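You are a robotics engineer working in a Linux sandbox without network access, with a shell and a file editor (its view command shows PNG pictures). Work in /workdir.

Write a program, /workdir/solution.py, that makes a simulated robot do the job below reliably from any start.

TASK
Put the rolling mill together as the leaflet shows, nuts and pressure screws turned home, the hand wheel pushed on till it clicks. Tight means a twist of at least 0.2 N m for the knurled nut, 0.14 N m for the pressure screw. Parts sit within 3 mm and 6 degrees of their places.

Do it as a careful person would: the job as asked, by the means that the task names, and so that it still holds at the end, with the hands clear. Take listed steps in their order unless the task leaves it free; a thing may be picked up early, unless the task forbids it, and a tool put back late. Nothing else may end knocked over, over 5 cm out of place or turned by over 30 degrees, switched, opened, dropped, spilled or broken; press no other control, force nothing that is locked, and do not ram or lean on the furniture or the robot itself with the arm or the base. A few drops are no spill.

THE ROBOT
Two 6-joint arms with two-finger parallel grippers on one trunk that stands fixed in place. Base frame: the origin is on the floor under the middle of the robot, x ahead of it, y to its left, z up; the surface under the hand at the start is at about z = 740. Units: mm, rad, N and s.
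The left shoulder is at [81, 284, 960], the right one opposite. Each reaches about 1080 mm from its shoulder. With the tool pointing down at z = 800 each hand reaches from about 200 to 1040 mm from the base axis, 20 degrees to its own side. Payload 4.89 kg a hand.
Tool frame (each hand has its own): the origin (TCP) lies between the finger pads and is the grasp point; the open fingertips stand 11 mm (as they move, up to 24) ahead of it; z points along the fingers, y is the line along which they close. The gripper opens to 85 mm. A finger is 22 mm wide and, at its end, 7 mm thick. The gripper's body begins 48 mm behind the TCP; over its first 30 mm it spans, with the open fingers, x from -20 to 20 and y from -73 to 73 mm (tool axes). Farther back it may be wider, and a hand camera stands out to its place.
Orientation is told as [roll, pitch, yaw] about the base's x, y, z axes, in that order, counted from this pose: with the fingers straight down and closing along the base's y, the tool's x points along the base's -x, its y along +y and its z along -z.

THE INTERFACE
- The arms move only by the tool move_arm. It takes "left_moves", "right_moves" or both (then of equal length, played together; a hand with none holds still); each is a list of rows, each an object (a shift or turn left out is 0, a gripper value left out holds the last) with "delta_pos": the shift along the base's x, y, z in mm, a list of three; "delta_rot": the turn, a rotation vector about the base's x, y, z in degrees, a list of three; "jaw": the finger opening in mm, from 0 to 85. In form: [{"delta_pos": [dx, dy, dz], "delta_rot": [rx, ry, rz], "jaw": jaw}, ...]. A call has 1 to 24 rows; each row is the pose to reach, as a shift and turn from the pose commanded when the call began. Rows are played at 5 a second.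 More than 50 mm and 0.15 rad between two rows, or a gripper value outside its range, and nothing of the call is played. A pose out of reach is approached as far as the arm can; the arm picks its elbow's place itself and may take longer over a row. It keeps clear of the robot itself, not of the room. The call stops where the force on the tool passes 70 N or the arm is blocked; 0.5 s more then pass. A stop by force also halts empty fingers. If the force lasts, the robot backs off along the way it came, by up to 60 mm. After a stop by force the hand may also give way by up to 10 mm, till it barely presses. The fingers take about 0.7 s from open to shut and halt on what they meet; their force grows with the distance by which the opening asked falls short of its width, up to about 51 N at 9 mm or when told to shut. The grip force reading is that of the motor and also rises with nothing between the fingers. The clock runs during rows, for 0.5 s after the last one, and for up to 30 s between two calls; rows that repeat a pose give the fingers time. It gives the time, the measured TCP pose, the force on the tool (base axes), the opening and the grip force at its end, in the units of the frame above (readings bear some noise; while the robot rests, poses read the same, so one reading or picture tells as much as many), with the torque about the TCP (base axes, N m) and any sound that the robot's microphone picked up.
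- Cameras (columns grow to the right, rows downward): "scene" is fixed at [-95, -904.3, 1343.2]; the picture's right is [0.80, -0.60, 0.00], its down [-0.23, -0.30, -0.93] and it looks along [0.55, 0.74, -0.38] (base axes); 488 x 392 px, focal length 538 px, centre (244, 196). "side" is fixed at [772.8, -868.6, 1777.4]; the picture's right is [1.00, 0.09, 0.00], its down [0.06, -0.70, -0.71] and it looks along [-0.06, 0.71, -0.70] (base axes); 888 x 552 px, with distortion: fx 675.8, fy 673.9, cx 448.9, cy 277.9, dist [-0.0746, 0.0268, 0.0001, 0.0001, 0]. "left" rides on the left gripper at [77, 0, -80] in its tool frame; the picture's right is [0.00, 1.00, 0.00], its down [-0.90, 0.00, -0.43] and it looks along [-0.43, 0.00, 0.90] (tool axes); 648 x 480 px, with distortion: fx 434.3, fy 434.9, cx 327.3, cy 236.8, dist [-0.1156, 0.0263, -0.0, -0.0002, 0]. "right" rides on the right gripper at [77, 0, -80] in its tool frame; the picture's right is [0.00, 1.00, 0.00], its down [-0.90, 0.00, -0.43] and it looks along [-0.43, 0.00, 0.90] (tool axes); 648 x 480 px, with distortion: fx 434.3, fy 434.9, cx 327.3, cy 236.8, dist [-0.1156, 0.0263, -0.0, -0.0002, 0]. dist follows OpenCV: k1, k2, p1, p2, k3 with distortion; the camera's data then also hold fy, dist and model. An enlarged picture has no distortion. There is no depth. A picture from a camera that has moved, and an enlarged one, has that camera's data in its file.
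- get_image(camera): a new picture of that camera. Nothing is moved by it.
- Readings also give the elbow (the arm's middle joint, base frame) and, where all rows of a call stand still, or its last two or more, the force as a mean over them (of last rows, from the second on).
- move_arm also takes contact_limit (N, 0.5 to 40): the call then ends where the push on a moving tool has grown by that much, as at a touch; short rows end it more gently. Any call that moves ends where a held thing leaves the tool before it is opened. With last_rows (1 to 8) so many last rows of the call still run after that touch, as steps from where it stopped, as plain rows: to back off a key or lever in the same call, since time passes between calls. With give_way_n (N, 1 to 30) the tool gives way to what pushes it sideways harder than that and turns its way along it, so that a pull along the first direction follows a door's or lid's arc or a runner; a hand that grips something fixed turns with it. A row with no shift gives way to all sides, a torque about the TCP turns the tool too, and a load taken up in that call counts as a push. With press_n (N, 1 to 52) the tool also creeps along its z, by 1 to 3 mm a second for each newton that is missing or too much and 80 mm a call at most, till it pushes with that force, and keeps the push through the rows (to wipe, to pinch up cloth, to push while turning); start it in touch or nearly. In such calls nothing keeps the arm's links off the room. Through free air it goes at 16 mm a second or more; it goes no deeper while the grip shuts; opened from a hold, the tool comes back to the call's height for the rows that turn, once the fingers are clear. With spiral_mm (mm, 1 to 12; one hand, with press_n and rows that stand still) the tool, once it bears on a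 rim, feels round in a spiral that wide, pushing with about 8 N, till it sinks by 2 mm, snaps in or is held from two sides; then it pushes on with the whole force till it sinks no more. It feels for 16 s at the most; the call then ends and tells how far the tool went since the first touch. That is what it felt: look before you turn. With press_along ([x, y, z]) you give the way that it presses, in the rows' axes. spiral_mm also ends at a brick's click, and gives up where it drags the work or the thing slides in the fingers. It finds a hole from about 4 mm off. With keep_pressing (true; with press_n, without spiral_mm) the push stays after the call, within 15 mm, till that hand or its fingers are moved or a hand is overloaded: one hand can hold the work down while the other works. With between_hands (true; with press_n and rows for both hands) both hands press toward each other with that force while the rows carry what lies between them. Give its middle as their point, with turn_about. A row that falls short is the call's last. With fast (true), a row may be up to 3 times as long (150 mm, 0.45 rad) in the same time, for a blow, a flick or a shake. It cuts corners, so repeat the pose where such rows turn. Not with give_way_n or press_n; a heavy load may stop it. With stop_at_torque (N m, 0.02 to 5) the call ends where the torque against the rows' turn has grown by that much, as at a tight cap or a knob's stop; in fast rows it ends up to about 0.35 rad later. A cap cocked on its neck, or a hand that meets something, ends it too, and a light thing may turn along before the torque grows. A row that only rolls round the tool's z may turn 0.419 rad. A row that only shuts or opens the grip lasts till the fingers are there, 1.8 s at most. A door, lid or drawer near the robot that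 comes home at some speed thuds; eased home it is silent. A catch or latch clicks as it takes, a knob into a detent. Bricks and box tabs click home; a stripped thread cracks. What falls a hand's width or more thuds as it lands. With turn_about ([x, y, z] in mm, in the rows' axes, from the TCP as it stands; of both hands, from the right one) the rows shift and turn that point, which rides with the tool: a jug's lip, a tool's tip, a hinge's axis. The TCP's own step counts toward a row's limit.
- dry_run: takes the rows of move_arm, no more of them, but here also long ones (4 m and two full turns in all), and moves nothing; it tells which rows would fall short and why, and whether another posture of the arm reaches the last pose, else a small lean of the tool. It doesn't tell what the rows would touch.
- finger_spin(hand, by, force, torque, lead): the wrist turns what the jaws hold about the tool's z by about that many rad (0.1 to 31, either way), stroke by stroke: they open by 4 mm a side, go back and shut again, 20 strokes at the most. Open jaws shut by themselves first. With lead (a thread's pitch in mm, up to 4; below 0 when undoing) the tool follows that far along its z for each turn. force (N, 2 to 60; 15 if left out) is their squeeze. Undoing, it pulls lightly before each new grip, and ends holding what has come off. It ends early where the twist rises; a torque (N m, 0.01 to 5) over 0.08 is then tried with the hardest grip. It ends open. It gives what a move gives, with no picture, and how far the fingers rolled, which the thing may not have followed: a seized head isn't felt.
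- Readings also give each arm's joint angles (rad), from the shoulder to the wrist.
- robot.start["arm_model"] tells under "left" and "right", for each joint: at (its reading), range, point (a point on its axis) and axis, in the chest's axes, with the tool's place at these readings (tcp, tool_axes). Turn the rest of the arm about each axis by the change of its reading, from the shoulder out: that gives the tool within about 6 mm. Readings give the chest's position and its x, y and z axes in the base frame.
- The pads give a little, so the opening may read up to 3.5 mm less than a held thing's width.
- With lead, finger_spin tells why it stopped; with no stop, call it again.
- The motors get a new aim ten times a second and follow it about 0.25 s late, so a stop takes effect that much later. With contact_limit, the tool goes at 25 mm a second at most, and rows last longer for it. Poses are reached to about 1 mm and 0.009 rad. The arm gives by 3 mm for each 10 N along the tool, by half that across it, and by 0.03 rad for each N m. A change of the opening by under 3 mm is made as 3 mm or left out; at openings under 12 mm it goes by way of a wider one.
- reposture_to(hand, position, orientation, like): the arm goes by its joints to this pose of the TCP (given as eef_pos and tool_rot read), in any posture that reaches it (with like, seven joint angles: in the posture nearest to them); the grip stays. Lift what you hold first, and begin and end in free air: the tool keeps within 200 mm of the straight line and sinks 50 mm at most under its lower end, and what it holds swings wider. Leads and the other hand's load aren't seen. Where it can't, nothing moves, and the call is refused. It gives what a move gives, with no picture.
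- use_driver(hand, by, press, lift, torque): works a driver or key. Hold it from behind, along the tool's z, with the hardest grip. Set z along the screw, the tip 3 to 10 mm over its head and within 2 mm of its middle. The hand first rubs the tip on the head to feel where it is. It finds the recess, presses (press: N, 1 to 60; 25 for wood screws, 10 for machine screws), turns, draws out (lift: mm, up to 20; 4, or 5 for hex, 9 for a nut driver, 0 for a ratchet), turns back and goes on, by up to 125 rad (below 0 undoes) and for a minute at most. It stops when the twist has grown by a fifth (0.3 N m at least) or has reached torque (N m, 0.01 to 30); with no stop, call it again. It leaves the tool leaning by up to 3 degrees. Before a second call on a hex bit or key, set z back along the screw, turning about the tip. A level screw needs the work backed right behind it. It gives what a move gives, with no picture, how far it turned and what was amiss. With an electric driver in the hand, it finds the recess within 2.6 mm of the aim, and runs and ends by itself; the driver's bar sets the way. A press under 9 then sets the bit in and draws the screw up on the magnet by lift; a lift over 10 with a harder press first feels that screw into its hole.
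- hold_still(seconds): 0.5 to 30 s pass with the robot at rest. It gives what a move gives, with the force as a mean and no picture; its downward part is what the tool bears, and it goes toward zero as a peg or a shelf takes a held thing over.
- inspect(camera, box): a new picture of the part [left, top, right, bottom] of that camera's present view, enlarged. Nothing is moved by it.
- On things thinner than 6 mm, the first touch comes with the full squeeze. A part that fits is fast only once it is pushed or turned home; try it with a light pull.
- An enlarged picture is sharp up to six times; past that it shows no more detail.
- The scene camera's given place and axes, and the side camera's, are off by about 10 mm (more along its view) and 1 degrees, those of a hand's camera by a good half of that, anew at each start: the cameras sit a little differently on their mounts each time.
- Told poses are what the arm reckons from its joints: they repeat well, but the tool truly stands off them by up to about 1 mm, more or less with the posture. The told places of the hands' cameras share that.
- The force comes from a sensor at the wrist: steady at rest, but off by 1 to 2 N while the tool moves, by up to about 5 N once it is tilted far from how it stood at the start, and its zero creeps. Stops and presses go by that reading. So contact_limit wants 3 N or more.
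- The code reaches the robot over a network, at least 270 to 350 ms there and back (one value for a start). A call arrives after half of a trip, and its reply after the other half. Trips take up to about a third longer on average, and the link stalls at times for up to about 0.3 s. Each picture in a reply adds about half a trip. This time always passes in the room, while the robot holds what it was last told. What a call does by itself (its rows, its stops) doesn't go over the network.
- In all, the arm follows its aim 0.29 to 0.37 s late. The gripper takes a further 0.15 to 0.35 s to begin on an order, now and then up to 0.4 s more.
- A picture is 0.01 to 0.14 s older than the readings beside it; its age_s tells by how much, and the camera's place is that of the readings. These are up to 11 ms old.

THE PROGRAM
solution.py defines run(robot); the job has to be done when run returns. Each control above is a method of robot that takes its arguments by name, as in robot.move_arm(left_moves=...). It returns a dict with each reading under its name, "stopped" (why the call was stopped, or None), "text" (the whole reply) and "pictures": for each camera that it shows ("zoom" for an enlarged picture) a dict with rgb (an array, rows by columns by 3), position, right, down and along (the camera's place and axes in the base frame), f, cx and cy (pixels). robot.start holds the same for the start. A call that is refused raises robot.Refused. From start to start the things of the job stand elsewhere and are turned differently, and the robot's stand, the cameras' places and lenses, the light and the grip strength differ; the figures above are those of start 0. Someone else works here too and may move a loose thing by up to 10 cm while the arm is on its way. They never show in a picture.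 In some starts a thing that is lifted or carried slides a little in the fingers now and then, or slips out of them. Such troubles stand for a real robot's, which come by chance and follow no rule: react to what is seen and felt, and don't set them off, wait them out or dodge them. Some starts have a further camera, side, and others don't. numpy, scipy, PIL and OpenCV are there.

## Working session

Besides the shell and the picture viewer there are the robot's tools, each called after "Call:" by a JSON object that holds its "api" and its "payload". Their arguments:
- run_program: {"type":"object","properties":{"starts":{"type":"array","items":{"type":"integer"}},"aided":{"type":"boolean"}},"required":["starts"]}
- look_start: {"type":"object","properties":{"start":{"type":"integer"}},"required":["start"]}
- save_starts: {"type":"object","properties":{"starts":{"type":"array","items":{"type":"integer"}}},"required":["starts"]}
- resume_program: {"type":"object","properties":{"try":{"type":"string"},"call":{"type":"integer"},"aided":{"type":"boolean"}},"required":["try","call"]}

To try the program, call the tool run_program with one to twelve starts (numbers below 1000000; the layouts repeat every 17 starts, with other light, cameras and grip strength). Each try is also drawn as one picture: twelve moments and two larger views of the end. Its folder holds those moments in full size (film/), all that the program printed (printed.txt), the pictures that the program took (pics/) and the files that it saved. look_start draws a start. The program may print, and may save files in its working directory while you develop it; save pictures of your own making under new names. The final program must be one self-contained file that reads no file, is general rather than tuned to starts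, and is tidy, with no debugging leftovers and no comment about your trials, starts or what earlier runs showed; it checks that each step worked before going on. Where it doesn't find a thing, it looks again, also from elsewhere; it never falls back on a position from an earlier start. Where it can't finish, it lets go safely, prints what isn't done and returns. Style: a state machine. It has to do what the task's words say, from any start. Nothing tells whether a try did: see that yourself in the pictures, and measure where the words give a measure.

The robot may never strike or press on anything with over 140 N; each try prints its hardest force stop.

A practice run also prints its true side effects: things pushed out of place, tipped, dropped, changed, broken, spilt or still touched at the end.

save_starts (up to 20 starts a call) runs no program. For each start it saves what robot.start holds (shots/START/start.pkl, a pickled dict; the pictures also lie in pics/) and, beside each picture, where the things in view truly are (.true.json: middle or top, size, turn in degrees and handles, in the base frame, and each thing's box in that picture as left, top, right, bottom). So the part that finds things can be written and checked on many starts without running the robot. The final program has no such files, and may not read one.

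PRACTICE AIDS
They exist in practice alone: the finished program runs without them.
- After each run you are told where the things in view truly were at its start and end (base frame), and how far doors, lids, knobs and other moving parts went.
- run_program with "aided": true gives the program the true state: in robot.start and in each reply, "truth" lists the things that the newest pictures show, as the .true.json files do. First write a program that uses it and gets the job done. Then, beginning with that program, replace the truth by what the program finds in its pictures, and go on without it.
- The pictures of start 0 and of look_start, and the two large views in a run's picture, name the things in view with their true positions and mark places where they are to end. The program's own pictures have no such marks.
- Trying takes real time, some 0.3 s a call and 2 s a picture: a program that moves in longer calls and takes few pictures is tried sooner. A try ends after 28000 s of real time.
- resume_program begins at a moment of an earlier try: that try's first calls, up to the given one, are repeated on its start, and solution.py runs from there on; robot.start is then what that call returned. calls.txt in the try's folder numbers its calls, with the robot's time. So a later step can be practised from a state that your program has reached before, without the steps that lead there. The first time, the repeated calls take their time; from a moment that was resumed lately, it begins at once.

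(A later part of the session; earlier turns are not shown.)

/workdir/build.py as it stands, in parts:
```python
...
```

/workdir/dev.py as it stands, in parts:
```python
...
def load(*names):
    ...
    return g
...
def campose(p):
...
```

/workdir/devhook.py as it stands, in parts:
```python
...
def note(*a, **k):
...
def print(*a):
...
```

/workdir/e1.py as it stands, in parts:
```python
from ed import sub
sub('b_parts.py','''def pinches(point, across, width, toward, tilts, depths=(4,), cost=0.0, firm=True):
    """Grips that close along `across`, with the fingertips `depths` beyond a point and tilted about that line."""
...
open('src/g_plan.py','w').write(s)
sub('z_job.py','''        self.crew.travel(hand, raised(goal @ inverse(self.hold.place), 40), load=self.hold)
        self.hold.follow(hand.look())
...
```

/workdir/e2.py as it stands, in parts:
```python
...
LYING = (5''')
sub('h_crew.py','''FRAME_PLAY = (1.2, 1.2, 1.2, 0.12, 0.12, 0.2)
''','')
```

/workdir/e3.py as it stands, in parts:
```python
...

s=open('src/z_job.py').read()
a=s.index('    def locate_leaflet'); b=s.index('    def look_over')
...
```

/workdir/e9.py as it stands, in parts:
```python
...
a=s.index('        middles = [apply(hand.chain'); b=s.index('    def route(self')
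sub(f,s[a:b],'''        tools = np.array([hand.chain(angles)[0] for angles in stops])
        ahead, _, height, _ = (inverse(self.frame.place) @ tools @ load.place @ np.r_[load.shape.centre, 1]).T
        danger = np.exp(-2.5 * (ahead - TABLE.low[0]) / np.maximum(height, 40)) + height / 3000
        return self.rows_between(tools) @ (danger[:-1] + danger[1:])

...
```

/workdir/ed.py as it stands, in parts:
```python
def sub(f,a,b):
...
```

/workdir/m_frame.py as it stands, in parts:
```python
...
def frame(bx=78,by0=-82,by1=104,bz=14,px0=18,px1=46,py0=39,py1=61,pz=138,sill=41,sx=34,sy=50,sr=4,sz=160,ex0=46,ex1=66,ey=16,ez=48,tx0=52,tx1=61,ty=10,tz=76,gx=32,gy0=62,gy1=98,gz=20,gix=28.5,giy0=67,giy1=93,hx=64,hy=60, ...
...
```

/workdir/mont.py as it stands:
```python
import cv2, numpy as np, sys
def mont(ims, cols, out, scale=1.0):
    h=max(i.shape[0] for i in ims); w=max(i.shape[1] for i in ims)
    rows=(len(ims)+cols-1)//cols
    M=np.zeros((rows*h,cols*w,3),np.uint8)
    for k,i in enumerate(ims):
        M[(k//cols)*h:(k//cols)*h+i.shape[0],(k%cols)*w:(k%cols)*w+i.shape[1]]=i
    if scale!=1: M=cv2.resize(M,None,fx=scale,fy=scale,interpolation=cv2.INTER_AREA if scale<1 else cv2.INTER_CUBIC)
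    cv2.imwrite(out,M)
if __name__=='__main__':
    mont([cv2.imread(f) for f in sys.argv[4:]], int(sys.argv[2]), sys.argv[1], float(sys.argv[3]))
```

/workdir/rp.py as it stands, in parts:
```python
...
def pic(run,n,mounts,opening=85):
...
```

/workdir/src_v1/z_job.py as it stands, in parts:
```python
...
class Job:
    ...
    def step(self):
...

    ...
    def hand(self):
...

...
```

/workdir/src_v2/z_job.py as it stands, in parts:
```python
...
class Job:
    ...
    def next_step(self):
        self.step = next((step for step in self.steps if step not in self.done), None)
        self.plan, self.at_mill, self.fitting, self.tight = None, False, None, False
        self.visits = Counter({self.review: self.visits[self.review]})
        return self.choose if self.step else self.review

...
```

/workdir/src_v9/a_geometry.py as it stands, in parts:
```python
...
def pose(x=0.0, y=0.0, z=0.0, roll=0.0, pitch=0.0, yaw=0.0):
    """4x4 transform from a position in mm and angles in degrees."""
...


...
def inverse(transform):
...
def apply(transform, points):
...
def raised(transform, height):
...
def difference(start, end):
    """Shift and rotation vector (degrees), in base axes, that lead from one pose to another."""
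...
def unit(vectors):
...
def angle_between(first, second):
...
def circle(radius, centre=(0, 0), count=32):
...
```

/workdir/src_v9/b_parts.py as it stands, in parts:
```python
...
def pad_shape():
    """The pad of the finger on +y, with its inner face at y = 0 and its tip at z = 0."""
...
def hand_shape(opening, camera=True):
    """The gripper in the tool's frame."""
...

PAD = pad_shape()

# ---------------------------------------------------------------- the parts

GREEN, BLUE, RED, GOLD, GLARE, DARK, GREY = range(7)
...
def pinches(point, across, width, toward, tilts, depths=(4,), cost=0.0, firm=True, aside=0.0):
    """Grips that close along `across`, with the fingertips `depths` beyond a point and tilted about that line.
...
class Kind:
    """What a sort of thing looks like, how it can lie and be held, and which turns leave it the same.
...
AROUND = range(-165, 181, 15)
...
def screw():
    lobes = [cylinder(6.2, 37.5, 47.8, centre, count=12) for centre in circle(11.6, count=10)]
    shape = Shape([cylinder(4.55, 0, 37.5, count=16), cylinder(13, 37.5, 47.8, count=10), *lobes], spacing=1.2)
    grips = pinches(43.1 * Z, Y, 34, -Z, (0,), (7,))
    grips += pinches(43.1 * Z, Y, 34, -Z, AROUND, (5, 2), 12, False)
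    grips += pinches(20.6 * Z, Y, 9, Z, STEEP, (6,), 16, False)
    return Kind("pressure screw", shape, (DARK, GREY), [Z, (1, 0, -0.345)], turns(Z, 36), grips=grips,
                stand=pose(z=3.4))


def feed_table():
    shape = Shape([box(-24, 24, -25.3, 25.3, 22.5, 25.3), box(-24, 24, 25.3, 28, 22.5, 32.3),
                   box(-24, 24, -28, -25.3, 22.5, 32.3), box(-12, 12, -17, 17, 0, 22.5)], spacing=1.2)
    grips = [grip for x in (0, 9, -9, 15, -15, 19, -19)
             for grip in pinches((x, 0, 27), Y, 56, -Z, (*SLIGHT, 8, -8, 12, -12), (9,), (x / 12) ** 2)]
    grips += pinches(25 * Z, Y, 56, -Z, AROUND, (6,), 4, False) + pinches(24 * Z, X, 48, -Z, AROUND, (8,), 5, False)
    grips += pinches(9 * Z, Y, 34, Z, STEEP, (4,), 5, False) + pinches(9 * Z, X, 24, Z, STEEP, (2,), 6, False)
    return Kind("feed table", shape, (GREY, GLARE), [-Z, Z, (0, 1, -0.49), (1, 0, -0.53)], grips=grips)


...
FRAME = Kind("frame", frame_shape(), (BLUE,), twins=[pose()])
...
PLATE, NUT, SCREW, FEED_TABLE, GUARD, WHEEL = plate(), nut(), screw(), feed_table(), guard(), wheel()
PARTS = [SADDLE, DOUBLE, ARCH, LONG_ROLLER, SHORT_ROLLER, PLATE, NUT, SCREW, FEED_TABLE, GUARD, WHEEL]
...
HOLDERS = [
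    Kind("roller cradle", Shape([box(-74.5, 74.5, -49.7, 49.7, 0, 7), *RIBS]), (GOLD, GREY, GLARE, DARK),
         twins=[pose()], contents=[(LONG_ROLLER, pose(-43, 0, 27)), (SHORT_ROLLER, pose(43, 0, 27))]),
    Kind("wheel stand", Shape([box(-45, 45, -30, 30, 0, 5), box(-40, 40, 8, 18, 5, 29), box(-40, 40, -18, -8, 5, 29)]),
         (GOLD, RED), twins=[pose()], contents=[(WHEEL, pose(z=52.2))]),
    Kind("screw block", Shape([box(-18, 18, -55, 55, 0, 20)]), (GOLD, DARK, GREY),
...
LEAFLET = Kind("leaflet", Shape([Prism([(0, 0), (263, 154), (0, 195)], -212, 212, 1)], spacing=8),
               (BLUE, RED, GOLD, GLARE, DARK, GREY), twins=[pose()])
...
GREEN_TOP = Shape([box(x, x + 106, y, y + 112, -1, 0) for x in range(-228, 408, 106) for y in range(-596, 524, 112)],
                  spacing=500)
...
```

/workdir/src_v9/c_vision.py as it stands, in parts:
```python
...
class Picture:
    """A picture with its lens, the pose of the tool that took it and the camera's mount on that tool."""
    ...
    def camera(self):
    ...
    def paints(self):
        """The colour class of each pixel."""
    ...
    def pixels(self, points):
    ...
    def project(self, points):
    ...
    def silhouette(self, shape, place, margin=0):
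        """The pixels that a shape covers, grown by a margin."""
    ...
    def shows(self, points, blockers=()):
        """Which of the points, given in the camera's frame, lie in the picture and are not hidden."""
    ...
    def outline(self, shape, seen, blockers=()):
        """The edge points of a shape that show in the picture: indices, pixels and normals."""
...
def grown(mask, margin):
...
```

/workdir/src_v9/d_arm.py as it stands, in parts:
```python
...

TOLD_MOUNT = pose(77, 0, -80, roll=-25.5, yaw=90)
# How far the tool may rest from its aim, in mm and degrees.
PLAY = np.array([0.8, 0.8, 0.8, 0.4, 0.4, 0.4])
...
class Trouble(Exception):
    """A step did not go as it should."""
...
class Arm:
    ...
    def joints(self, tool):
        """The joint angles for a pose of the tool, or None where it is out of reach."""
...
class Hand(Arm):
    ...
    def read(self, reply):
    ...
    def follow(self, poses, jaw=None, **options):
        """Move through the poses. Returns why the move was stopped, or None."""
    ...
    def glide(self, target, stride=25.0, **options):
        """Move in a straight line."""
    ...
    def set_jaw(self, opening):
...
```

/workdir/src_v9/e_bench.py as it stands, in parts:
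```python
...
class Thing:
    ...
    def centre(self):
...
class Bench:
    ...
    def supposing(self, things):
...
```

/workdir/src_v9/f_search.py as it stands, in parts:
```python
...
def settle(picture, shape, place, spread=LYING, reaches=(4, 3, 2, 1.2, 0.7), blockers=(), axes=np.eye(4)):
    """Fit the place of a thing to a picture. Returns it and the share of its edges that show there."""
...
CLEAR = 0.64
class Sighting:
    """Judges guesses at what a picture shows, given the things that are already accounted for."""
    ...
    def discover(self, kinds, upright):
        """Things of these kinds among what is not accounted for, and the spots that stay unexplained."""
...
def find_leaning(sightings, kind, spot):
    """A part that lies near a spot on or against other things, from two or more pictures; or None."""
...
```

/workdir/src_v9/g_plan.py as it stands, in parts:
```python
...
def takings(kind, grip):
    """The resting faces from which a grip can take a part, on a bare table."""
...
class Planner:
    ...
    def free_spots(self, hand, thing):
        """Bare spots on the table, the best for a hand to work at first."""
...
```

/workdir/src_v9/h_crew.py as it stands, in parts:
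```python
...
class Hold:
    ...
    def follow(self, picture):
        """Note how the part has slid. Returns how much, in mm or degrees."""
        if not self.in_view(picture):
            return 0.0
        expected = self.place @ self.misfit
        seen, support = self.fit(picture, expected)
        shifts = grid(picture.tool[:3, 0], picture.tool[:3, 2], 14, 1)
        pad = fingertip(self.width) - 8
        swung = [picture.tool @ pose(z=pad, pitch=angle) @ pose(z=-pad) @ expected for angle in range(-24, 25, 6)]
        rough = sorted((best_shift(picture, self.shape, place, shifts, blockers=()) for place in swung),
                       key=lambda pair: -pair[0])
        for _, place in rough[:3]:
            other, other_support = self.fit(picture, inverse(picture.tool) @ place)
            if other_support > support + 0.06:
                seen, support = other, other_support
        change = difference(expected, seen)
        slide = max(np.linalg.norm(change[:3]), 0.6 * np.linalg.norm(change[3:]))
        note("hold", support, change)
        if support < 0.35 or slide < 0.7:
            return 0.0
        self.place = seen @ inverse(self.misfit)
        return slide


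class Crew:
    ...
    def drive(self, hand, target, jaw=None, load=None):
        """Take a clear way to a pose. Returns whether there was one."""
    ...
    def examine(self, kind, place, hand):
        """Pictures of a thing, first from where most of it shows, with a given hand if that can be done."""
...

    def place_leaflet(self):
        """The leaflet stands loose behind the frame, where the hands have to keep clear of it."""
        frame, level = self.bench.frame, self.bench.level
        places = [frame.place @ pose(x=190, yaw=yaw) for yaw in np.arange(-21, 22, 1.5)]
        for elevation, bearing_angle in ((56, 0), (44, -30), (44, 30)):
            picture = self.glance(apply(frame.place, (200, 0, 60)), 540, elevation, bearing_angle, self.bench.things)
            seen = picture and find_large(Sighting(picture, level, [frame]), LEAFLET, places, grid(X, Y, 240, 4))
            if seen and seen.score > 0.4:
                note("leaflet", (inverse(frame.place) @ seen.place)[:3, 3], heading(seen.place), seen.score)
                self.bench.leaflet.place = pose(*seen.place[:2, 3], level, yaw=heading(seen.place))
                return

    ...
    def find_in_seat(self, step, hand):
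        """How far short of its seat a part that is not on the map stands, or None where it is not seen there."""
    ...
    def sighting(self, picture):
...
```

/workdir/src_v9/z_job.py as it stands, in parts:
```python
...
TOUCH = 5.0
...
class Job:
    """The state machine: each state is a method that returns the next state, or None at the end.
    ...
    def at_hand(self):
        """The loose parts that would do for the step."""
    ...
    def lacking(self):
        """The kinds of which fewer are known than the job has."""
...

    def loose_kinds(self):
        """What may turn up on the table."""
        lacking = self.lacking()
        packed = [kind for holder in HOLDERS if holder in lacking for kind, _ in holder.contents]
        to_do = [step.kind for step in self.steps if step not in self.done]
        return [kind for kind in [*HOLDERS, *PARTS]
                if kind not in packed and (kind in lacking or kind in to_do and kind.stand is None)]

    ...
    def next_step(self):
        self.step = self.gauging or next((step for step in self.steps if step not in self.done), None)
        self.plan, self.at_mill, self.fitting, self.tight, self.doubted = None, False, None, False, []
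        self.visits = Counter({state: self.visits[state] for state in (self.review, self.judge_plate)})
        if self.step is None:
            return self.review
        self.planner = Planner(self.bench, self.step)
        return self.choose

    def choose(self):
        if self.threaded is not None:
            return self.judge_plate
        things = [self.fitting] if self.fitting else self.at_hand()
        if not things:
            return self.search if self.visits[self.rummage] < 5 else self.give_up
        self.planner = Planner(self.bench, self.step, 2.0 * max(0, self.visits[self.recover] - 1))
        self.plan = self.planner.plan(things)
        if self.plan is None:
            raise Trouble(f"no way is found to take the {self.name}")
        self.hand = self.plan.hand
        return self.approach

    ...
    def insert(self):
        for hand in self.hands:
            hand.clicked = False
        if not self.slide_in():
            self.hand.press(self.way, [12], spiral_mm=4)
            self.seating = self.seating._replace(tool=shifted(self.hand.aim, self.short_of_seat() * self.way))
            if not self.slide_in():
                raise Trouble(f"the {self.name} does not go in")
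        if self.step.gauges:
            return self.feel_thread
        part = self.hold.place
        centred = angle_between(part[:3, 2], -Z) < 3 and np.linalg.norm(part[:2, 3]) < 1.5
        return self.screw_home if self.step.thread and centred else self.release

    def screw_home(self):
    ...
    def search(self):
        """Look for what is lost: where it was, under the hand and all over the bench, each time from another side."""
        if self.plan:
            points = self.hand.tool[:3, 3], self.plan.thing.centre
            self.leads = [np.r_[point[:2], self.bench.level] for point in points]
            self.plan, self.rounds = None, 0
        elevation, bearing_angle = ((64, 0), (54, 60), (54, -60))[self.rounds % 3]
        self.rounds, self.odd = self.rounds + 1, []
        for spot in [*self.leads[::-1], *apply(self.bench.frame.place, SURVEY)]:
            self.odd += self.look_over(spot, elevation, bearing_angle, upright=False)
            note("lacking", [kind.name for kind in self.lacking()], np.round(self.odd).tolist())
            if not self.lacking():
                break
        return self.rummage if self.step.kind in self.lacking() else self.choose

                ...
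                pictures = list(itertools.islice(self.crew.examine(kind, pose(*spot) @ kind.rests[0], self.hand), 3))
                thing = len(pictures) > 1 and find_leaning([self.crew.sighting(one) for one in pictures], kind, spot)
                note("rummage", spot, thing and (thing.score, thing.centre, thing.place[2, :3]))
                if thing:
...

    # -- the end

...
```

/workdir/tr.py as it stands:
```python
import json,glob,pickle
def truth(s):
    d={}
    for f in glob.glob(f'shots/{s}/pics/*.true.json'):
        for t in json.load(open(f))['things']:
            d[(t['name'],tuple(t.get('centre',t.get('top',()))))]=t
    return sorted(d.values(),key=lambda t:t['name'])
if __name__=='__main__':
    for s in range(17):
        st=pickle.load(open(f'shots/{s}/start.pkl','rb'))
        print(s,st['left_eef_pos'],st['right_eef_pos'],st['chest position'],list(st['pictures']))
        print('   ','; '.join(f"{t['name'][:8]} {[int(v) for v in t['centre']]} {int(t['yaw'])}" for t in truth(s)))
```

```bash
cd /workdir && grep -v "^  #\|^  \[p\|^lacking\|TEXT\|^error\|^leaflet\|^seat" runs/056_start420/log.txt | cut -c1-130 | awk '!/rummage .* None/' | head -90
```

```text
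== choose step 15 pressure screw cpu 2
== search step 15 pressure screw cpu 2
== rummage step 15 pressure screw cpu 8
== choose step 15 pressure screw cpu 16
== search step 15 pressure screw cpu 16
== rummage step 15 pressure screw cpu 23
== choose step 15 pressure screw cpu 35
== search step 15 pressure screw cpu 35
== rummage step 15 pressure screw cpu 42
== choose step 15 pressure screw cpu 53
== search step 15 pressure screw cpu 53
== rummage step 15 pressure screw cpu 59
== choose step 15 pressure screw cpu 66
== search step 15 pressure screw cpu 66
== rummage step 15 pressure screw cpu 72
rummage [660.04 321.98 749.87] (0.35508349993118477, array([632.29, 313.83, 762.52]), array([ 0.01, -0.02, -1.  ]))
== choose step 15 pressure screw cpu 79
plan left gear guard [682.66 312.75 752.37] tilt 14.97 skew 0 w 55.6 goal [588.64 260.03 752.27]
== approach step 15 pressure screw cpu 81
seen 0.2 [ -27.    -20.72  -26.65  119.08 -134.91   -0.02]
!! Setback: the gear guard is not seen where it was
== recover step 15 pressure screw cpu 82
== search step 15 pressure screw cpu 82
== rummage step 15 pressure screw cpu 90
rummage [709.79 336.03 739.87] (0.34936918644324927, array([632.97, 312.18, 765.64]), array([ 0.02,  0.  , -1.  ]))
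== choose step 15 pressure screw cpu 98
plan left pressure screw [632.97 312.18 765.64] tilt 51.92 skew 0 w 9 goal [567.7  230.04 744.47]
== approach step 15 pressure screw cpu 98
seen 0.43 [-1.91  1.37 -0.06 -0.01 -0.01 -1.77]
== grasp step 15 pressure screw cpu 99
held 0.6 [-0.15  0.32 -0.39 -0.01 -0.02  1.63] [ 0.22 -0.21 -1.04 -0.02 -3.38  0.52]
== put_down step 15 pressure screw cpu 99
hold 0.66 [-0.33  0.23  0.73 -0.    0.33 -0.77]
== choose step 15 pressure screw cpu 100
plan left pressure screw [545.11 230.04 752.26] tilt 40.97 skew 0 w 34 goal None
== approach step 15 pressure screw cpu 101
seen 0.66 [ 4.92 -0.85 -2.5  -0.    0.03  0.36]
== grasp step 15 pressure screw cpu 101
held 0.64 [-1.52  1.3   1.06 -0.    0.09  1.11] [ 1.04 -0.09  0.19 -0.16  2.12  0.33]
== carry step 15 pressure screw cpu 101
== align step 15 pressure screw cpu 104
hold 0.87 [ 0.03 -0.04 -0.57 -0.32 -0.38 -0.6 ]
hold 0.93 [-5.27 -0.03 -1.18 -0.3  -5.9  -0.17]
== withdraw step 15 pressure screw cpu 104
== carry step 15 pressure screw cpu 104
== align step 15 pressure screw cpu 104
hold 0.91 [-0.45  0.02  0.25  0.05 -0.26 -0.04]
hold 0.95 [-0.32 -0.03  0.15 -0.05 -0.22  0.18]
== insert step 15 pressure screw cpu 104
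short 6.77
== release step 15 pressure screw cpu 104
== verify step 15 pressure screw cpu 104
!! Setback: the pressure screw is not in its seat
== recover step 15 pressure screw cpu 106
== search step 15 pressure screw cpu 106
== rummage step 15 pressure screw cpu 115
rummage [559.63 -29.6  739.87] (0.5682872828522351, array([625.68, -39.88, 758.76]), array([-0.8 ,  0.59, -0.07]))
== choose step 15 pressure screw cpu 124
plan left pressure screw [625.68 -39.88 758.76] tilt 18.82 skew 28 w 34 goal [545.11 252.63 744.47]
== approach step 15 pressure screw cpu 127
seen 0.49 [-0.26 -0.5   0.02 -0.02  0.01 -0.76]
== grasp step 15 pressure screw cpu 128
held 0.33 [  7.45  -1.69  -0.09   0.01   0.   -10.41] [0. 0. 0. 0. 0. 0.]
== put_down step 15 pressure screw cpu 128
hold 0.36 [-0.6  -0.05 15.74 -0.04 17.87  0.21]
!! Setback: the pressure screw did not reach the table
== recover step 15 pressure screw cpu 130
== put_back step 15 pressure screw cpu 130
== put_down step 15 pressure screw cpu 130
hold 0.43 [ 4.88  0.08 -3.3  -0.23  0.61 -0.61]
== choose step 15 pressure screw cpu 133
plan right pressure screw [625.43 -40.28 759.11] tilt 48.84 skew 15 w 34 goal [523.39 -94.11 744.47]
== approach step 15 pressure screw cpu 135
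seen 0.06 [-1.29  0.22  2.99  0.   -0.    0.17]
!! Setback: the pressure screw is not seen where it was
== recover step 15 pressure screw cpu 135
== search step 15 pressure screw cpu 135
== rummage step 15 pressure screw cpu 142
rummage [ 625.8  -120.75  739.87] (0.6615473766572999, array([635.88, -38.36, 756.99]), array([ 0.82,  0.56, -0.07]))
== choose step 15 pressure screw cpu 148
!! Setback: no way is found to take the pressure screw
== recover step 15 pressure screw cpu 151
== search step 15 pressure screw cpu 151
== choose step 15 pressure screw cpu 157
!! Setback: no way is found to take the pressure screw
== recover step 15 pressure screw cpu 160
== search step 15 pressure screw cpu 160
== choose step 15 pressure screw cpu 167
!! Setback: no way is found to take the pressure screw
== recover step 15 pressure screw cpu 170
```

```bash
cd /workdir && awk '/== insert/{f=1} f{print} /Setback: the pressure screw is not in its seat/{if(f)exit}' runs/056_start420/log.txt | cut -c1-190; grep -B14 "== insert" runs/056_start420/log.txt | cut -c1-170 | tail -13
```

```text
== insert step 15 pressure screw cpu 104
  #778 t=2599 move l4 contact=7.0 -> [608.3  -6.9 943.2] F[ 1.  -0.7  2.9] w34.8 g44.5 STOP stopped in row 4 (left hand): the force on the tool changed by as much as was asked; the c
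short 6.77
== release step 15 pressure screw cpu 104
  #779 t=2600 move l1 [42] -> [608.3  -6.9 943.2] F[ 1.1 -0.6  1.8] w42.4 g0.0  heard: thud
  #780 t=2602 move l2  -> [608.5  -7.3 983.2] F[ 0.7 -0.6  1.5] w42.4 g0.0 
== verify step 15 pressure screw cpu 104
  #781 t=2605 move l11 [85] -> [ 537.1   14.9 1013.8] F[ 2.1 -0.6 -0.3] w85.1 g0.2 
  [p105 left]
seat 0.05 11.26
  #783 t=2608 move l5 [85] -> [ 558.1   47.8 1013.2] F[ 1.6 -0.5 -0.9] w85.1 g0.1 
  [p106 left]
seat 0.05 11.26
  #785 t=2613 move l14 [85] -> [ 560.3  -30.1 1021.6] F[ 1.3 -0.2  0.5] w85.1 g0.1 
  [p107 left]
seat 0.05 11.26
!! Setback: the pressure screw is not in its seat
== withdraw step 15 pressure screw cpu 104
  #773 t=2592 move l3  -> [607.   -7.3 974.9] F[ 0.9 -0.3  0.2] w34.8 g45.1 
== carry step 15 pressure screw cpu 104
  #774 t=2594 move l2  -> [608.5  -8.3 976.3] F[ 0.5 -0.6  0.4] w34.8 g45.2 
== align step 15 pressure screw cpu 104
  [p103 left]
hold 0.91 [-0.45  0.02  0.25  0.05 -0.26 -0.04]
error [-0.26  1.16  0.19  0.   -0.02  0.01]
  #776 t=2596 move l3 contact=5.0 -> [608.3  -6.9 953.5] F[ 0.8 -1.   0.9] w34.8 g44.7 
  [p104 left]
hold 0.95 [-0.32 -0.03  0.15 -0.05 -0.22  0.18]
error [-0.34 -0.03 -0.05  0.01  0.02  0.01]
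== insert step 15 pressure screw cpu 104
```

```bash
cd /workdir && export OMP_NUM_THREADS=1; python3 - <<'EOF'
from dev import *
ims=[]
for n in (99,102,104):
    d=pickle.load(open(f'runs/056_start420/p{n:03d}.pkl','rb')); d['rgb']=cv2.imdecode(d['rgb'],1)
    tool=campose(d)@inverse(TOLD_MOUNT); p=Picture(d,tool,d['mount'],[])
    im=cv2.resize(d['rgb'],None,fx=2,fy=2,interpolation=cv2.INTER_CUBIC)
    h=d['state']['held']
    if h:
        idx=p.outline(SCREW.shape,inverse(p.mount)@h[1],())[0]
        for x,y in p.project(apply(tool@h[1],SCREW.shape.points[idx])): cv2.circle(im,(int(2*x+.5),int(2*y+.5)),1,(255,0,0),-1)
        print(n,'axis in base',(tool@h[1])[:3,2].round(3),'tip',(tool@h[1])[:3,3].round(1),'tilt',round(angle_between(tool[:3,2],-Z)),h[1][:3,3].round(1))
    ims.append(im[380:900,400:900])
cv2.imwrite('view/a.png',np.hstack(ims)[:,:,::-1])
EOF
```

```text
102 axis in base [-0. -0.  1.] tip [599.8  -1.9 894.9] tilt 30 [-21.4   1.1  54.1]
104 axis in base [-0.  0.  1.] tip [600.2  -1.4 894.9] tilt 36 [-26.6   1.1  52.8]
```

View /workdir/view/a.png

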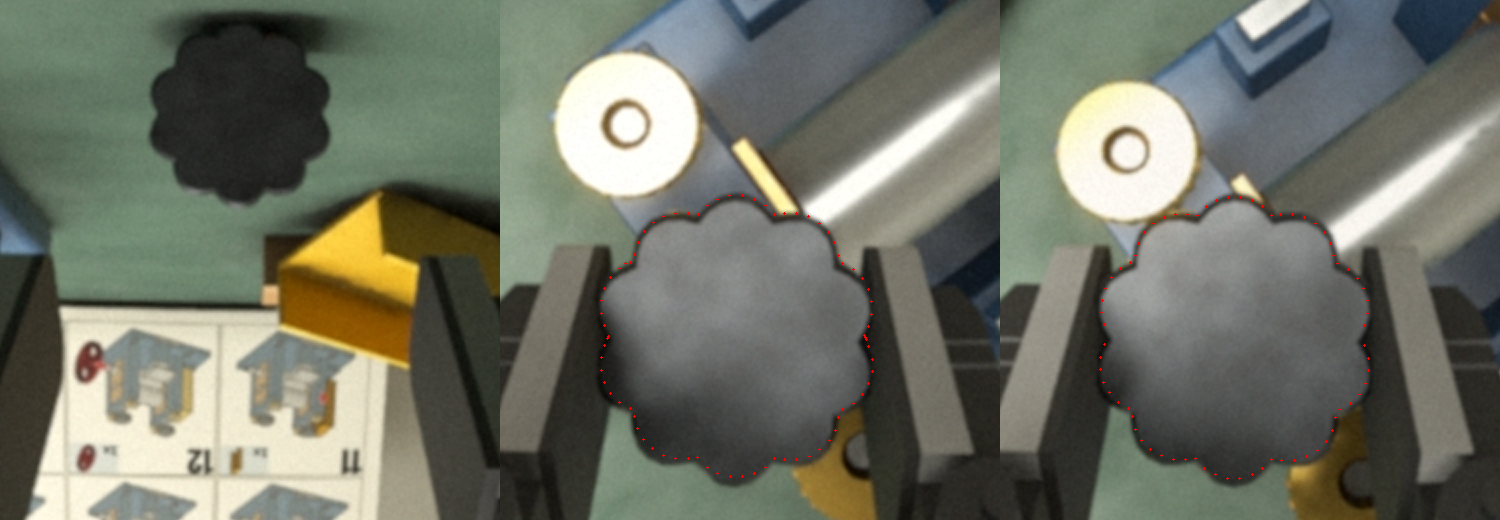

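```bash
cd /workdir && export OMP_NUM_THREADS=1; cat > t34.py <<'EOF'
from rp import *
r='runs/053_start420'
d=pickle.load(open('/tmp/r420.pkl','rb')); mounts={'left':d['mounts'][0][1],'right':d['mounts'][1][1]}; frame=d['things'][0][1]
K={k.name:k for k in [FRAME,LEAFLET,*HOLDERS,*PARTS]}; things=[Thing(K[n],p,l,s) for n,p,l,s in d['things']]
def sight(n,extra=()):
    p=pic(r,n,mounts); return Sighting(p,frame[2,3],[*things,*extra],~p.silhouette(GREEN_TOP,frame))
EOF
python3 - <<'EOF'
from t34 import *
import time
true=pose(632.9,312.5,740+47.8,roll=180)
for n in (597,599,623,625,627,630,633,645,715,717,719,735,737,739,788,795):
    s=sight(n); p=s.picture
    pl,sup=max((settle(p,SCREW.shape,true@pose(yaw=y),(3,3,1,1,1,8)) for y in (0,12,24)),key=lambda a:a[1])
    pts=apply(inverse(p.camera)@pl,SCREW.shape.core); sh=p.shows(pts,[]); xx,yy=np.round(p.pixels(pts[sh])).astype(int).T
    c=np.bincount(p.paints[yy,xx],minlength=7)/max(len(xx),1)
    cov=p.silhouette(SCREW.shape,pl); ring=grown(cov,6)&~grown(cov,3); rc=np.bincount(p.paints[ring],minlength=7)/ring.sum()
    print(n,'sup %.2f grey %.2f glare %.2f dark %.2f green %.2f gold %.2f ring %.2f dark %.2f'%(sup,c[GREY],c[GLARE],c[DARK],c[GREEN],c[GOLD],rc[GREY],rc[DARK]))
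for ns in ((538,540,542),(623,625,627),(735,737,739)):
    t0=time.time(); t=find_leaning([sight(n) for n in ns],GUARD,np.array([680,304,750.]))
    print(ns,t and (round(t.score,2),t.centre.round(),t.place[2,:3].round(2)),round(time.time()-t0))
    if t:
        u=find_leaning([sight(n,[t]) for n in ns],SCREW,np.array([650,310,750.])); print('  screw',u and (round(u.score,2),u.centre.round(),u.place[2,:3].round(2)))
for n in (522,599,601,607,642,680,709):
    s=sight(n); f,sp=s.discover([GUARD,SCREW],False); print(n,[(t.kind.name,round(t.score,2),t.centre.round().tolist()) for t in f])
EOF
```

```text
597 sup 0.15 grey 0.20 glare 0.00 dark 0.03 green 0.00 gold 0.78 ring 0.00 dark 0.00
599 sup 0.62 grey 0.52 glare 0.03 dark 0.38 green 0.00 gold 0.07 ring 0.00 dark 0.05
623 sup 0.44 grey 0.38 glare 0.00 dark 0.56 green 0.00 gold 0.07 ring 0.00 dark 0.24
625 sup 0.49 grey 0.41 glare 0.02 dark 0.52 green 0.00 gold 0.06 ring 0.00 dark 0.08
627 sup 0.36 grey 0.18 glare 0.00 dark 0.28 green 0.01 gold 0.53 ring 0.00 dark 0.01
630 sup 0.46 grey 0.07 glare 0.05 dark 0.78 green 0.07 gold 0.03 ring 0.01 dark 0.08
633 sup 0.68 grey 0.21 glare 0.05 dark 0.72 green 0.02 gold 0.00 ring 0.12 dark 0.25
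645 sup 0.13 grey 0.22 glare 0.02 dark 0.22 green 0.09 gold 0.45 ring 0.00 dark 0.18
715 sup 0.05 grey 0.00 glare 0.00 dark 0.09 green 0.74 gold 0.17 ring 0.00 dark 0.03
717 sup 0.14 grey 0.00 glare 0.00 dark 0.03 green 0.94 gold 0.03 ring 0.00 dark 0.10
719 sup 0.06 grey 0.00 glare 0.00 dark 0.02 green 0.33 gold 0.66 ring 0.00 dark 0.00
735 sup 0.05 grey 0.00 glare 0.00 dark 0.16 green 0.57 gold 0.27 ring 0.00 dark 0.06
737 sup 0.09 grey 0.02 glare 0.00 dark 0.05 green 0.88 gold 0.06 ring 0.00 dark 0.04
739 sup 0.13 grey 0.00 glare 0.00 dark 0.02 green 0.90 gold 0.08 ring 0.00 dark 0.00
788 sup 0.06 grey 0.00 glare 0.00 dark 0.04 green 0.93 gold 0.03 ring 0.00 dark 0.03
795 sup 0.08 grey 0.01 glare 0.00 dark 0.09 green 0.84 gold 0.06 ring 0.00 dark 0.03
(538, 540, 542) (0.65, array([677., 306., 771.]), array([ 0.08, -0.99,  0.1 ])) 32
  screw (0.59, array([705., 255., 768.]), array([-0.02,  0.01,  1.  ]))
(623, 625, 627) (0.71, array([677., 306., 772.]), array([ 0.08, -0.99,  0.1 ])) 28
  screw (0.47, array([633., 313., 766.]), array([ 0.03, -0.01, -1.  ]))
(735, 737, 739) (0.64, array([680., 304., 771.]), array([ 0.27, -0.94,  0.19])) 30
  screw None
522 [('pressure screw', np.float64(0.71), [705.0, 255.0, 767.0])]
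599 []
601 []
607 []
642 [('pressure screw', np.float64(0.44), [544.0, 227.0, 752.0])]
680 []
709 []
```

```bash
cd /workdir && export OMP_NUM_THREADS=1; python3 - <<'EOF'
from dev import *
P={}
for n in (100,101,102,104):
    d=pickle.load(open(f'runs/056_start420/p{n:03d}.pkl','rb')); d['rgb']=cv2.imdecode(d['rgb'],1)
    tool=campose(d)@inverse(TOLD_MOUNT); P[n]=(Picture(d,tool,d['mount'],[(hand_shape(35,False),tool)]),d)
h=P[101][1]['state']['held'][1]
for n,(p,d) in P.items():
    out=[]
    for a in range(-12,13,3):
        k=pose(z=43); 
        pivot=pose(*(h@k)[:3,3]); start=pivot@pose(pitch=a)@inverse(pivot)@h
        pl,sup=settle(p,SCREW.shape,p.tool@start,(1.5,.5,1.5,.01,.01,.01),(2,1.2,.7,.5),(),p.tool)
        out.append('%.2f'%sup)
    pl,sup=settle(p,SCREW.shape,p.tool@h,(1.5,.5,1.5,.01,.01,.01),(2,1.2,.7,.5),(),p.tool)
    print(n,out,difference(h,inverse(p.tool)@pl).round(2))
p=P[101][0]; print('view angle',angle_between(p.camera[:3,3]-apply(p.tool@h,43*Z),(p.tool@h)[:3,2]))
print([(round(angle_between(g.tool[:3,2],-Z)),round(g.tool[2,0],2),round(g.cost,1)) for g in SCREW.grips if 1 in takings(SCREW,g) and g.width>30])
EOF
```

```text
100 ['0.73', '0.75', '0.83', '0.84', '0.80', '0.79', '0.69', '0.69', '0.58'] [ 0.25 -0.11 -0.72 -0.   -0.    0.  ]
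101 ['0.83', '0.82', '0.83', '0.93', '0.87', '0.88', '0.83', '0.64', '0.58'] [-0.65 -0.5  -0.57 -0.    0.   -0.  ]
102 ['0.81', '0.80', '0.86', '0.78', '0.69', '0.85', '0.79', '0.62', '0.54'] [ 0.58 -0.04 -0.77  0.   -0.   -0.  ]
104 ['0.85', '0.83', '0.80', '0.73', '0.93', '0.84', '0.81', '0.63', '0.60'] [-1.08 -0.2  -0.05 -0.    0.   -0.  ]
view angle 0.0
[(15, np.float64(-0.26), 13.5), (15, np.float64(-0.26), 14.7), (30, np.float64(-0.5), 15.0), (30, np.float64(0.5), 15.0), (30, np.float64(-0.5), 16.2), (30, np.float64(0.5), 16.2), (45, np.float64(-0.71), 16.5), (45, np.float64(0.71), 16.5), (45, np.float64(-0.71), 17.7), (45, np.float64(0.71), 17.7), (120, np.float64(-0.87), 18.0), (120, np.float64(0.87), 18.0), (105, np.float64(-0.97), 18.0), (105, np.float64(0.97), 18.0), (90, np.float64(-1.0), 18.0), (90, np.float64(1.0), 18.0), (75, np.float64(-0.97), 18.0), (75, np.float64(0.97), 18.0), (60, np.float64(-0.87), 18.0), (60, np.float64(0.87), 18.0), (120, np.float64(-0.87), 19.2), (120, np.float64(0.87), 19.2), (105, np.float64(-0.97), 19.2), (105, np.float64(0.97), 19.2), (90, np.float64(-1.0), 19.2), (90, np.float64(1.0), 19.2), (75, np.float64(-0.97), 19.2), (75, np.float64(0.97), 19.2), (60, np.float64(-0.87), 19.2), (60, np.float64(0.87), 19.2)]
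```

```bash
cd /workdir && python3 - <<'EOF'
from ed import sub
sub('b_parts.py','''Kind("feed table", shape, (GREY, GLARE), [''','''Kind("feed table", shape, (GREY, GLARE, DARK), [''')
sub('b_parts.py','''    grips += pinches(43.1 * Z, Y, 34, -Z, AROUND, (5, 2), 12, False)
''','''    slanted = pinches(43.1 * Z, Y, 34, -Z, AROUND, (5, 2), 12, False)
    # From over the knob the hand's camera can't see how the shank leans.
    grips += [replace(grip, cost=grip.cost + 6 * (angle_between(apply(grip.tool, TOLD_MOUNT[:3, 3]), Z) < 16))
              for grip in slanted]
''')
sub('d_arm.py','''TOLD_MOUNT = pose(77, 0, -80, roll=-25.5, yaw=90)
''','')
sub('b_parts.py','''PAD = pad_shape()
''','''PAD = pad_shape()
TOLD_MOUNT = pose(77, 0, -80, roll=-25.5, yaw=90)
''')
sub('h_crew.py','''            if other_support > support + 0.06:
''','''            swing = np.linalg.norm(difference(seen, other)[3:])
            if other_support > support + 0.06 + min(0.02 * swing, 0.12):
''')
sub('h_crew.py','''    def place_leaflet(self):
''','''    def scrutinise(self, kinds, spot, hand):
        """Parts of these kinds that lie in any pose near a spot, as views from several sides show them."""
        pictures = list(itertools.islice(self.examine(kinds[-1], pose(*spot) @ kinds[-1].rests[0], hand), 3))
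        for kind in kinds if len(pictures) > 1 else ():
            if thing := find_leaning([self.sighting(picture) for picture in pictures], kind, spot):
                note("leaning", kind.name, spot, thing.score, thing.centre, thing.place[2, :3])
                yield thing

    def place_leaflet(self):
''')
sub('z_job.py','''    def loose_kinds(self):
''','''    def lost(self):
        """The kinds of part of which one is lacking, the largest first: that may hide the others."""
        kinds = [kind for kind in self.lacking() if kind in PARTS and kind in [self.step.kind, *self.loose_kinds()]]
        return sorted(kinds, key=lambda kind: -kind.shape.radius)

    def loose_kinds(self):
''')
sub('z_job.py','''        self.plan, self.at_mill, self.fitting, self.tight, self.doubted = None, False, None, False, []
''','''        self.plan, self.at_mill, self.fitting, self.tight = None, False, None, False
        self.doubted, self.rounds = [], 0
''')
sub('z_job.py','''            return self.search if self.visits[self.rummage] < 5 else self.give_up
''','''            return self.search if self.rounds < 5 else self.give_up
''')
sub('z_job.py','''        return self.screw_home if self.step.thread and centred else self.release
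''','''        if self.step.thread and centred:
            return self.screw_home
        return self.tug if self.step.kind is SCREW else self.release

    def tug(self):
        """A screw that is held aslant is let go to be gripped anew. It would topple unless its thread has caught."""
        resting = self.hand.aim
        if not self.hand.glide(raised(resting, 9), 2, contact_limit=2 * TOUCH):
            raise Trouble(f"the {self.name} has not caught its thread")
        self.hand.glide(resting, 2)
        return self.release
''')
s=open('src/z_job.py').read()
a=s.index('        return self.rummage if self.step.kind in self.lacking() else self.choose'); b=s.index('    # -- the end')
s=s[:a]+'''        return self.second_look

    def second_look(self):
        """A part that was hard to make out where things went wrong may rest on something, and not on the table."""
        for thing in [thing for thing in self.bench.things if thing.loose and thing.score < CLEAR]:
            spot = np.r_[thing.centre[:2], self.bench.level]
            if self.rounds == 1 and any(np.linalg.norm(spot - lead) < 30 for lead in self.leads):
                with self.bench.supposing([other for other in self.bench.things if other is not thing]):
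                    seen = next(self.crew.scrutinise([thing.kind], spot, self.hand), thing)
                if seen.score > thing.score and seen.centre[2] > thing.centre[2] + 4:
                    thing.place, thing.score = seen.place, seen.score
        return self.rummage if self.lost() else self.choose

    def rummage(self):
        """Look for parts that do not lie flat on the table: in the seat, under the hand and at the odd spots."""
        seat, seen = apply(self.bench.frame.place, self.step.seat[:3, 3] * (1, 1, 0)), []
        near = any(np.linalg.norm(lead - seat) < 100 for lead in self.leads)
        if near and self.step.kind in self.lost() and self.crew.find_in_seat(self.step, self.hand) is not None:
            self.at_mill = True
            return self.verify
        self.crew.place_leaflet()
        self.odd.sort(key=lambda spot: min((np.linalg.norm(spot - lead) for lead in self.leads), default=0))
        for spot in [*self.leads, *self.odd]:
            if self.lost() and len(seen) < 6 and all(np.linalg.norm(spot - other) > 50 for other in seen):
                seen.append(spot)
                for thing in self.crew.scrutinise(self.lost(), spot, self.hand):
                    self.bench.things.append(thing)
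        return self.choose

'''+s[b:]
open('src/z_job.py','w').write(s)
EOF
grep -n "def angle_between" -A4 src/a_geometry.py; OMP_NUM_THREADS=1 python3 - <<'EOF'
from dev import *
print(sorted({(round(angle_between(g.tool[:3,2],-Z))*int(np.sign(g.tool[2,0])),round(angle_between(apply(g.tool,TOLD_MOUNT[:3,3]),Z)),round(g.cost)) for g in SCREW.grips if 1 in takings(SCREW,g) and g.width>30 and angle_between(g.tool[:3,2],-Z)<80}))
EOF
ls runs/054_start420/state1[3-6]*; cat x_screw.py x_drop.py
```

```text
84:def angle_between(first, second):
85-    return float(np.degrees(np.arccos(np.clip(np.dot(first, second), -1, 1))))
86-
87-
88-class Prism:
[(-75, 180, 18), (-75, 180, 19), (-60, 0, 24), (-60, 0, 25), (-45, 0, 22), (-45, 0, 24), (-30, 0, 21), (-30, 0, 22), (-15, 0, 20), (-15, 0, 21), (30, 0, 21), (30, 0, 22), (45, 0, 22), (45, 0, 24), (60, 0, 24), (60, 0, 25), (75, 0, 24), (75, 0, 25)]
runs/054_start420/state13_300.pkl
runs/054_start420/state14_320.pkl
runs/054_start420/state15_341.pkl
runs/054_start420/state16_361.pkl
import numpy as np
def show(tag, r):
    print(tag, r['left_eef_pos'], 'F', r['left_ft_force'], 'w', r['left_grip_width'], (r.get('stopped') or '')[:50], [l for l in r['text'].splitlines() if 'heard' in l or 'rolled' in l])
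    return r
def go(robot, d, n, **k):
    return robot.move_arm(left_moves=[{'delta_pos': (np.array(d, float) * (i + 1) / n).tolist()} for i in range(n)], **k)
def run(robot):
    z0 = 954.2
    r = show('up', go(robot, (0, 0, 19), 4, contact_limit=7))
    for n in (4, 4, 10, 20):
        r = show(f'down{n}', go(robot, (0, 0, 935.3 - r['left_eef_pos'][2]), n, contact_limit=7))
        if r['stopped']:
            break
        r = show('up', go(robot, (0, 0, z0 - r['left_eef_pos'][2]), 4, contact_limit=7))
    else:
        return
    for i in range(4):
        r = show('spin', robot.finger_spin(hand='left', by=31, force=20, torque=0.21, lead=1.25))
        if r['stopped']: break
# practice only: drop each part once on its way, and see whether it is found and taken again
_rng = np.random.default_rng(int(_time.time()))
_dropped = {}
ONLY = None
def _carry(self):
    step = self.step
    if step not in _dropped:
        self.seating = self.planner.seating(self.hand, self.hold.place, self.plan.grip.width, 0.7)
        if self.seating is not None and _rng.random() < 0.7:
            self.crew.park(self.bench.other(self.hand))
            path = self.bench.route(self.hand, shifted(self.seating.tool, -(step.entry + 10) * self.way), self.hand.opening, self.hold)
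            if path: self.hand.follow(path[:int(_rng.integers(2, max(3, min(12, len(path) - 1))))])
        at = self.hand.tool @ self.hold.place
        _dropped[step] = f'{self.name[:8]}@{apply(inverse(self.bench.frame.place), apply(at, step.kind.shape.centre)).round()}'
        note('DROP', _dropped[step]); self.hand.set_jaw(self.hold.width + 12); self.hand.follow([self.hand.aim] * 3, jaw=0)
        self._was = self.plan.thing; self._others = [t for t in self.at_hand()]
        raise Trouble('dropped')
    return _result(self, 'ok')
def _result(self, how):
    note('RESULT', how, _dropped.get(self.step)); _b.print(how, self.name[:4], {k.__name__[:1]: v for k, v in self.visits.items() if k.__name__ in ('search', 'put_down', 'rummage')}, end='; ')
    if self.hold and self.hold.lasts:
        self.visits.clear()
        try: self.put_back()()
        except Trouble: self.let_go()
    self.done[self.step] = None
    if how != 'ok' and self.lacking(): self.steps = [s for s in self.steps if s is not self.step]
    self._others = []
    return self.next_step
def _give_up(self): return _result(self, 'FAIL')
_at_hand = Job.at_hand
Job.at_hand = lambda self: [t for t in _at_hand(self) if t not in getattr(self, '_others', [])]
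_search = Job.search
def _search1(self):
    if self.visits[self.search] > 3 or self.visits[self.rummage] > 1: return self.give_up
    return _search(self)
_carry.__name__, _give_up.__name__, _search1.__name__ = 'carry', 'give_up', 'search'
Job.carry, Job.give_up, Job.search, Job.review = _carry, _give_up, _search1, Job.finish
Job.loose_kinds = lambda self: [k for k in [*HOLDERS, *PARTS] if k in self.lacking() and not any(k in dict(h.contents) for h in self.lacking()) or k.stand is None and not k.contents]
def print(*a): note('!!', *a)
```

```bash
cd /workdir && python3 - <<'EOF'
from ed import sub
sub('b_parts.py','''    slanted = pinches(43.1 * Z, Y, 34, -Z, AROUND, (5, 2), 12, False)
    # From over the knob the hand's camera can't see how the shank leans.
    grips += [replace(grip, cost=grip.cost + 6 * (angle_between(apply(grip.tool, TOLD_MOUNT[:3, 3]), Z) < 16))
              for grip in slanted]
''','''    for grip in pinches(43.1 * Z, Y, 34, -Z, AROUND, (5, 2), 12, False):
        shank_hidden = angle_between(unit((grip.tool @ TOLD_MOUNT)[:3, 3] - 43.1 * Z), Z) < 22
        grips.append(replace(grip, cost=grip.cost + 6 * shank_hidden))
''')
EOF
OMP_NUM_THREADS=1 python3 - <<'EOF'
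from dev import *
print(sorted({(round(angle_between(g.tool[:3,2],-Z))*int(np.sign(g.tool[2,0])),round(g.cost)) for g in SCREW.grips if 1 in takings(SCREW,g) and g.width>30 and angle_between(g.tool[:3,2],-Z)<80}))
EOF
cat > x_lie.py <<'EOF'
# practice only: let each screw fall on a free spot, so that it has to be fitted from lying
STOP_AT = 16
_rng = np.random.default_rng(int(_time.time()))
_dropped = {}
_true_carry = Job.carry
def _carry(self):
    if self.step in _dropped or self.step.kind is not SCREW: return _true_carry(self)
    spots = list(itertools.islice(self.planner.free_spots(self.hand, Thing(GUARD, pose())), 40))
    spot = spots[_rng.integers(len(spots))]
    self._others = self.at_hand(); _dropped[self.step] = 1
    for k in range(30):
        tool = pose(*(spot + 85 * Z), yaw=_rng.uniform(-90, 90)) @ pose(pitch=180 + _rng.uniform(-25, 25))
        if self.hand.joints(tool) is not None and self.crew.drive(self.hand, tool, load=self.hold): break
    self.hand.set_jaw(self.hold.width + 12); self.hand.follow([self.hand.aim] * 3, jaw=0)
    raise Trouble('dropped')
_at_hand = Job.at_hand
Job.at_hand = lambda self: [t for t in _at_hand(self) if self.step not in _dropped or t not in self._others]
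_carry.__name__ = 'carry'; Job.carry = _carry
EOF
python3 build.py runs/054_start420/state14_320.pkl x_lie.py
```

```text
[(-75, 18), (-75, 19), (-60, 18), (-60, 19), (-45, 16), (-45, 18), (-30, 15), (-30, 16), (-15, 14), (-15, 15), (30, 21), (30, 22), (45, 22), (45, 24), (60, 19), (60, 24), (75, 18), (75, 19)]
resume at call 320
2609 lines
```

Call:
{"api": "resume_program", "payload": {"try": "054_start420", "call": 320}}

```text
start 420: the program ran to its end; ended at 2149 s after 312 calls; force stops 0; side effects: none; picture: runs/057_start420/film.png
truly, at the start (base frame, mm): saddle bearing middle [425.0, 221.0, 750.0], turned -122.0 degrees; saddle bearing middle [437.0, 316.0, 750.0], turned -65.0 degrees; double bearing middle [750.0, 194.0, 760.0], turned -55.0 degrees; double bearing middle [797.0, 368.0, 760.0], turned -99.0 degrees; arch bearing middle [519.0, 191.0, 756.0], turned -83.0 degrees; arch bearing middle [542.0, 276.0, 756.0], turned -120.0 degrees; long roller middle [607.0, -240.0, 768.0], turned 0.0 degrees; short roller middle [693.0, -224.0, 768.0], turned -180.0 degrees; bridge plate middle [601.0, 500.0, 746.0], turned 170.0 degrees; bridge plate middle [501.0, 411.0, 746.0], turned -112.0 degrees; feed table middle [447.0, -42.0, 756.0], turned 110.0 degrees; feed table middle [436.0, -438.0, 756.0], turned -153.0 degrees; gear guard middle [653.0, 261.0, 799.0], turned -172.0 degrees; knurled nut middle [720.0, 88.0, 747.0], turned 27.0 degrees; knurled nut middle [406.0, 115.0, 747.0], turned -24.0 degrees; knurled nut middle [498.0, -151.0, 747.0], turned 116.0 degrees
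truly, at the end (base frame, mm): saddle bearing middle [600.0, -2.0, 792.0], turned -90.0 degrees; saddle bearing middle [600.0, 102.0, 792.0], turned -90.0 degrees; double bearing middle [600.0, -2.0, 822.0], turned -90.0 degrees; double bearing middle [600.0, 101.0, 822.0], turned -90.0 degrees; arch bearing middle [600.0, 101.0, 859.0], turned -90.0 degrees; arch bearing middle [600.0, -2.0, 859.0], turned -90.0 degrees; long roller middle [600.0, 45.0, 802.0], turned 0.0 degrees; short roller middle [600.0, 60.0, 843.0], turned -180.0 degrees; bridge plate middle [599.0, -2.0, 883.0], turned 90.0 degrees; bridge plate middle [600.0, 101.0, 883.0], turned -90.0 degrees; feed table middle [447.0, -42.0, 756.0], turned 110.0 degrees; feed table middle [436.0, -438.0, 756.0], turned -153.0 degrees; gear guard middle [653.0, 261.0, 799.0], turned -172.0 degrees; knurled nut middle [565.0, -2.0, 896.0], turned 8.0 degrees; knurled nut middle [635.0, 102.0, 896.0], turned -3.0 degrees; knurled nut middle [565.0, 102.0, 896.0], turned 152.0 degrees
Setback: dropped
Setback: the pressure screw has not caught its thread
Setback: the pressure screw has not caught its thread
Setback: the pressure screw has not caught its thread
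Setback: the pressure screw has not caught its thread
Setback: the pressure screw has not caught its thread
Setback: the pressure screw has not caught its thread
Setback: the pressure screw has not caught its thread
Setback: the pressure screw has not caught its thread
Setback: dropped
Setback: the pressure screw has not caught its thread
Setback: the pressure screw did not reach the table
Setback: the pressure screw did not reach the table
Setback: the pressure screw did not reach the table
Setback: the pressure screw did not reach the table
Setback: the pressure screw did not reach the table
Setback: the pressure screw did not reach the table
Setback: the pressure screw did not reach the table
Setback: the pressure screw did not reach the table
Setback: the pressure screw did not reach the table
Setback: the pressure screw did not reach the table
Setback: the pressure screw did not reach the table
Setback: the pressure screw did not reach the table
Setback: the pressure screw did not reach the table
Setback: the pressure screw did not reach the table
Not done: pressure screw, feed table, feed table, gear guard, hand wheel
```

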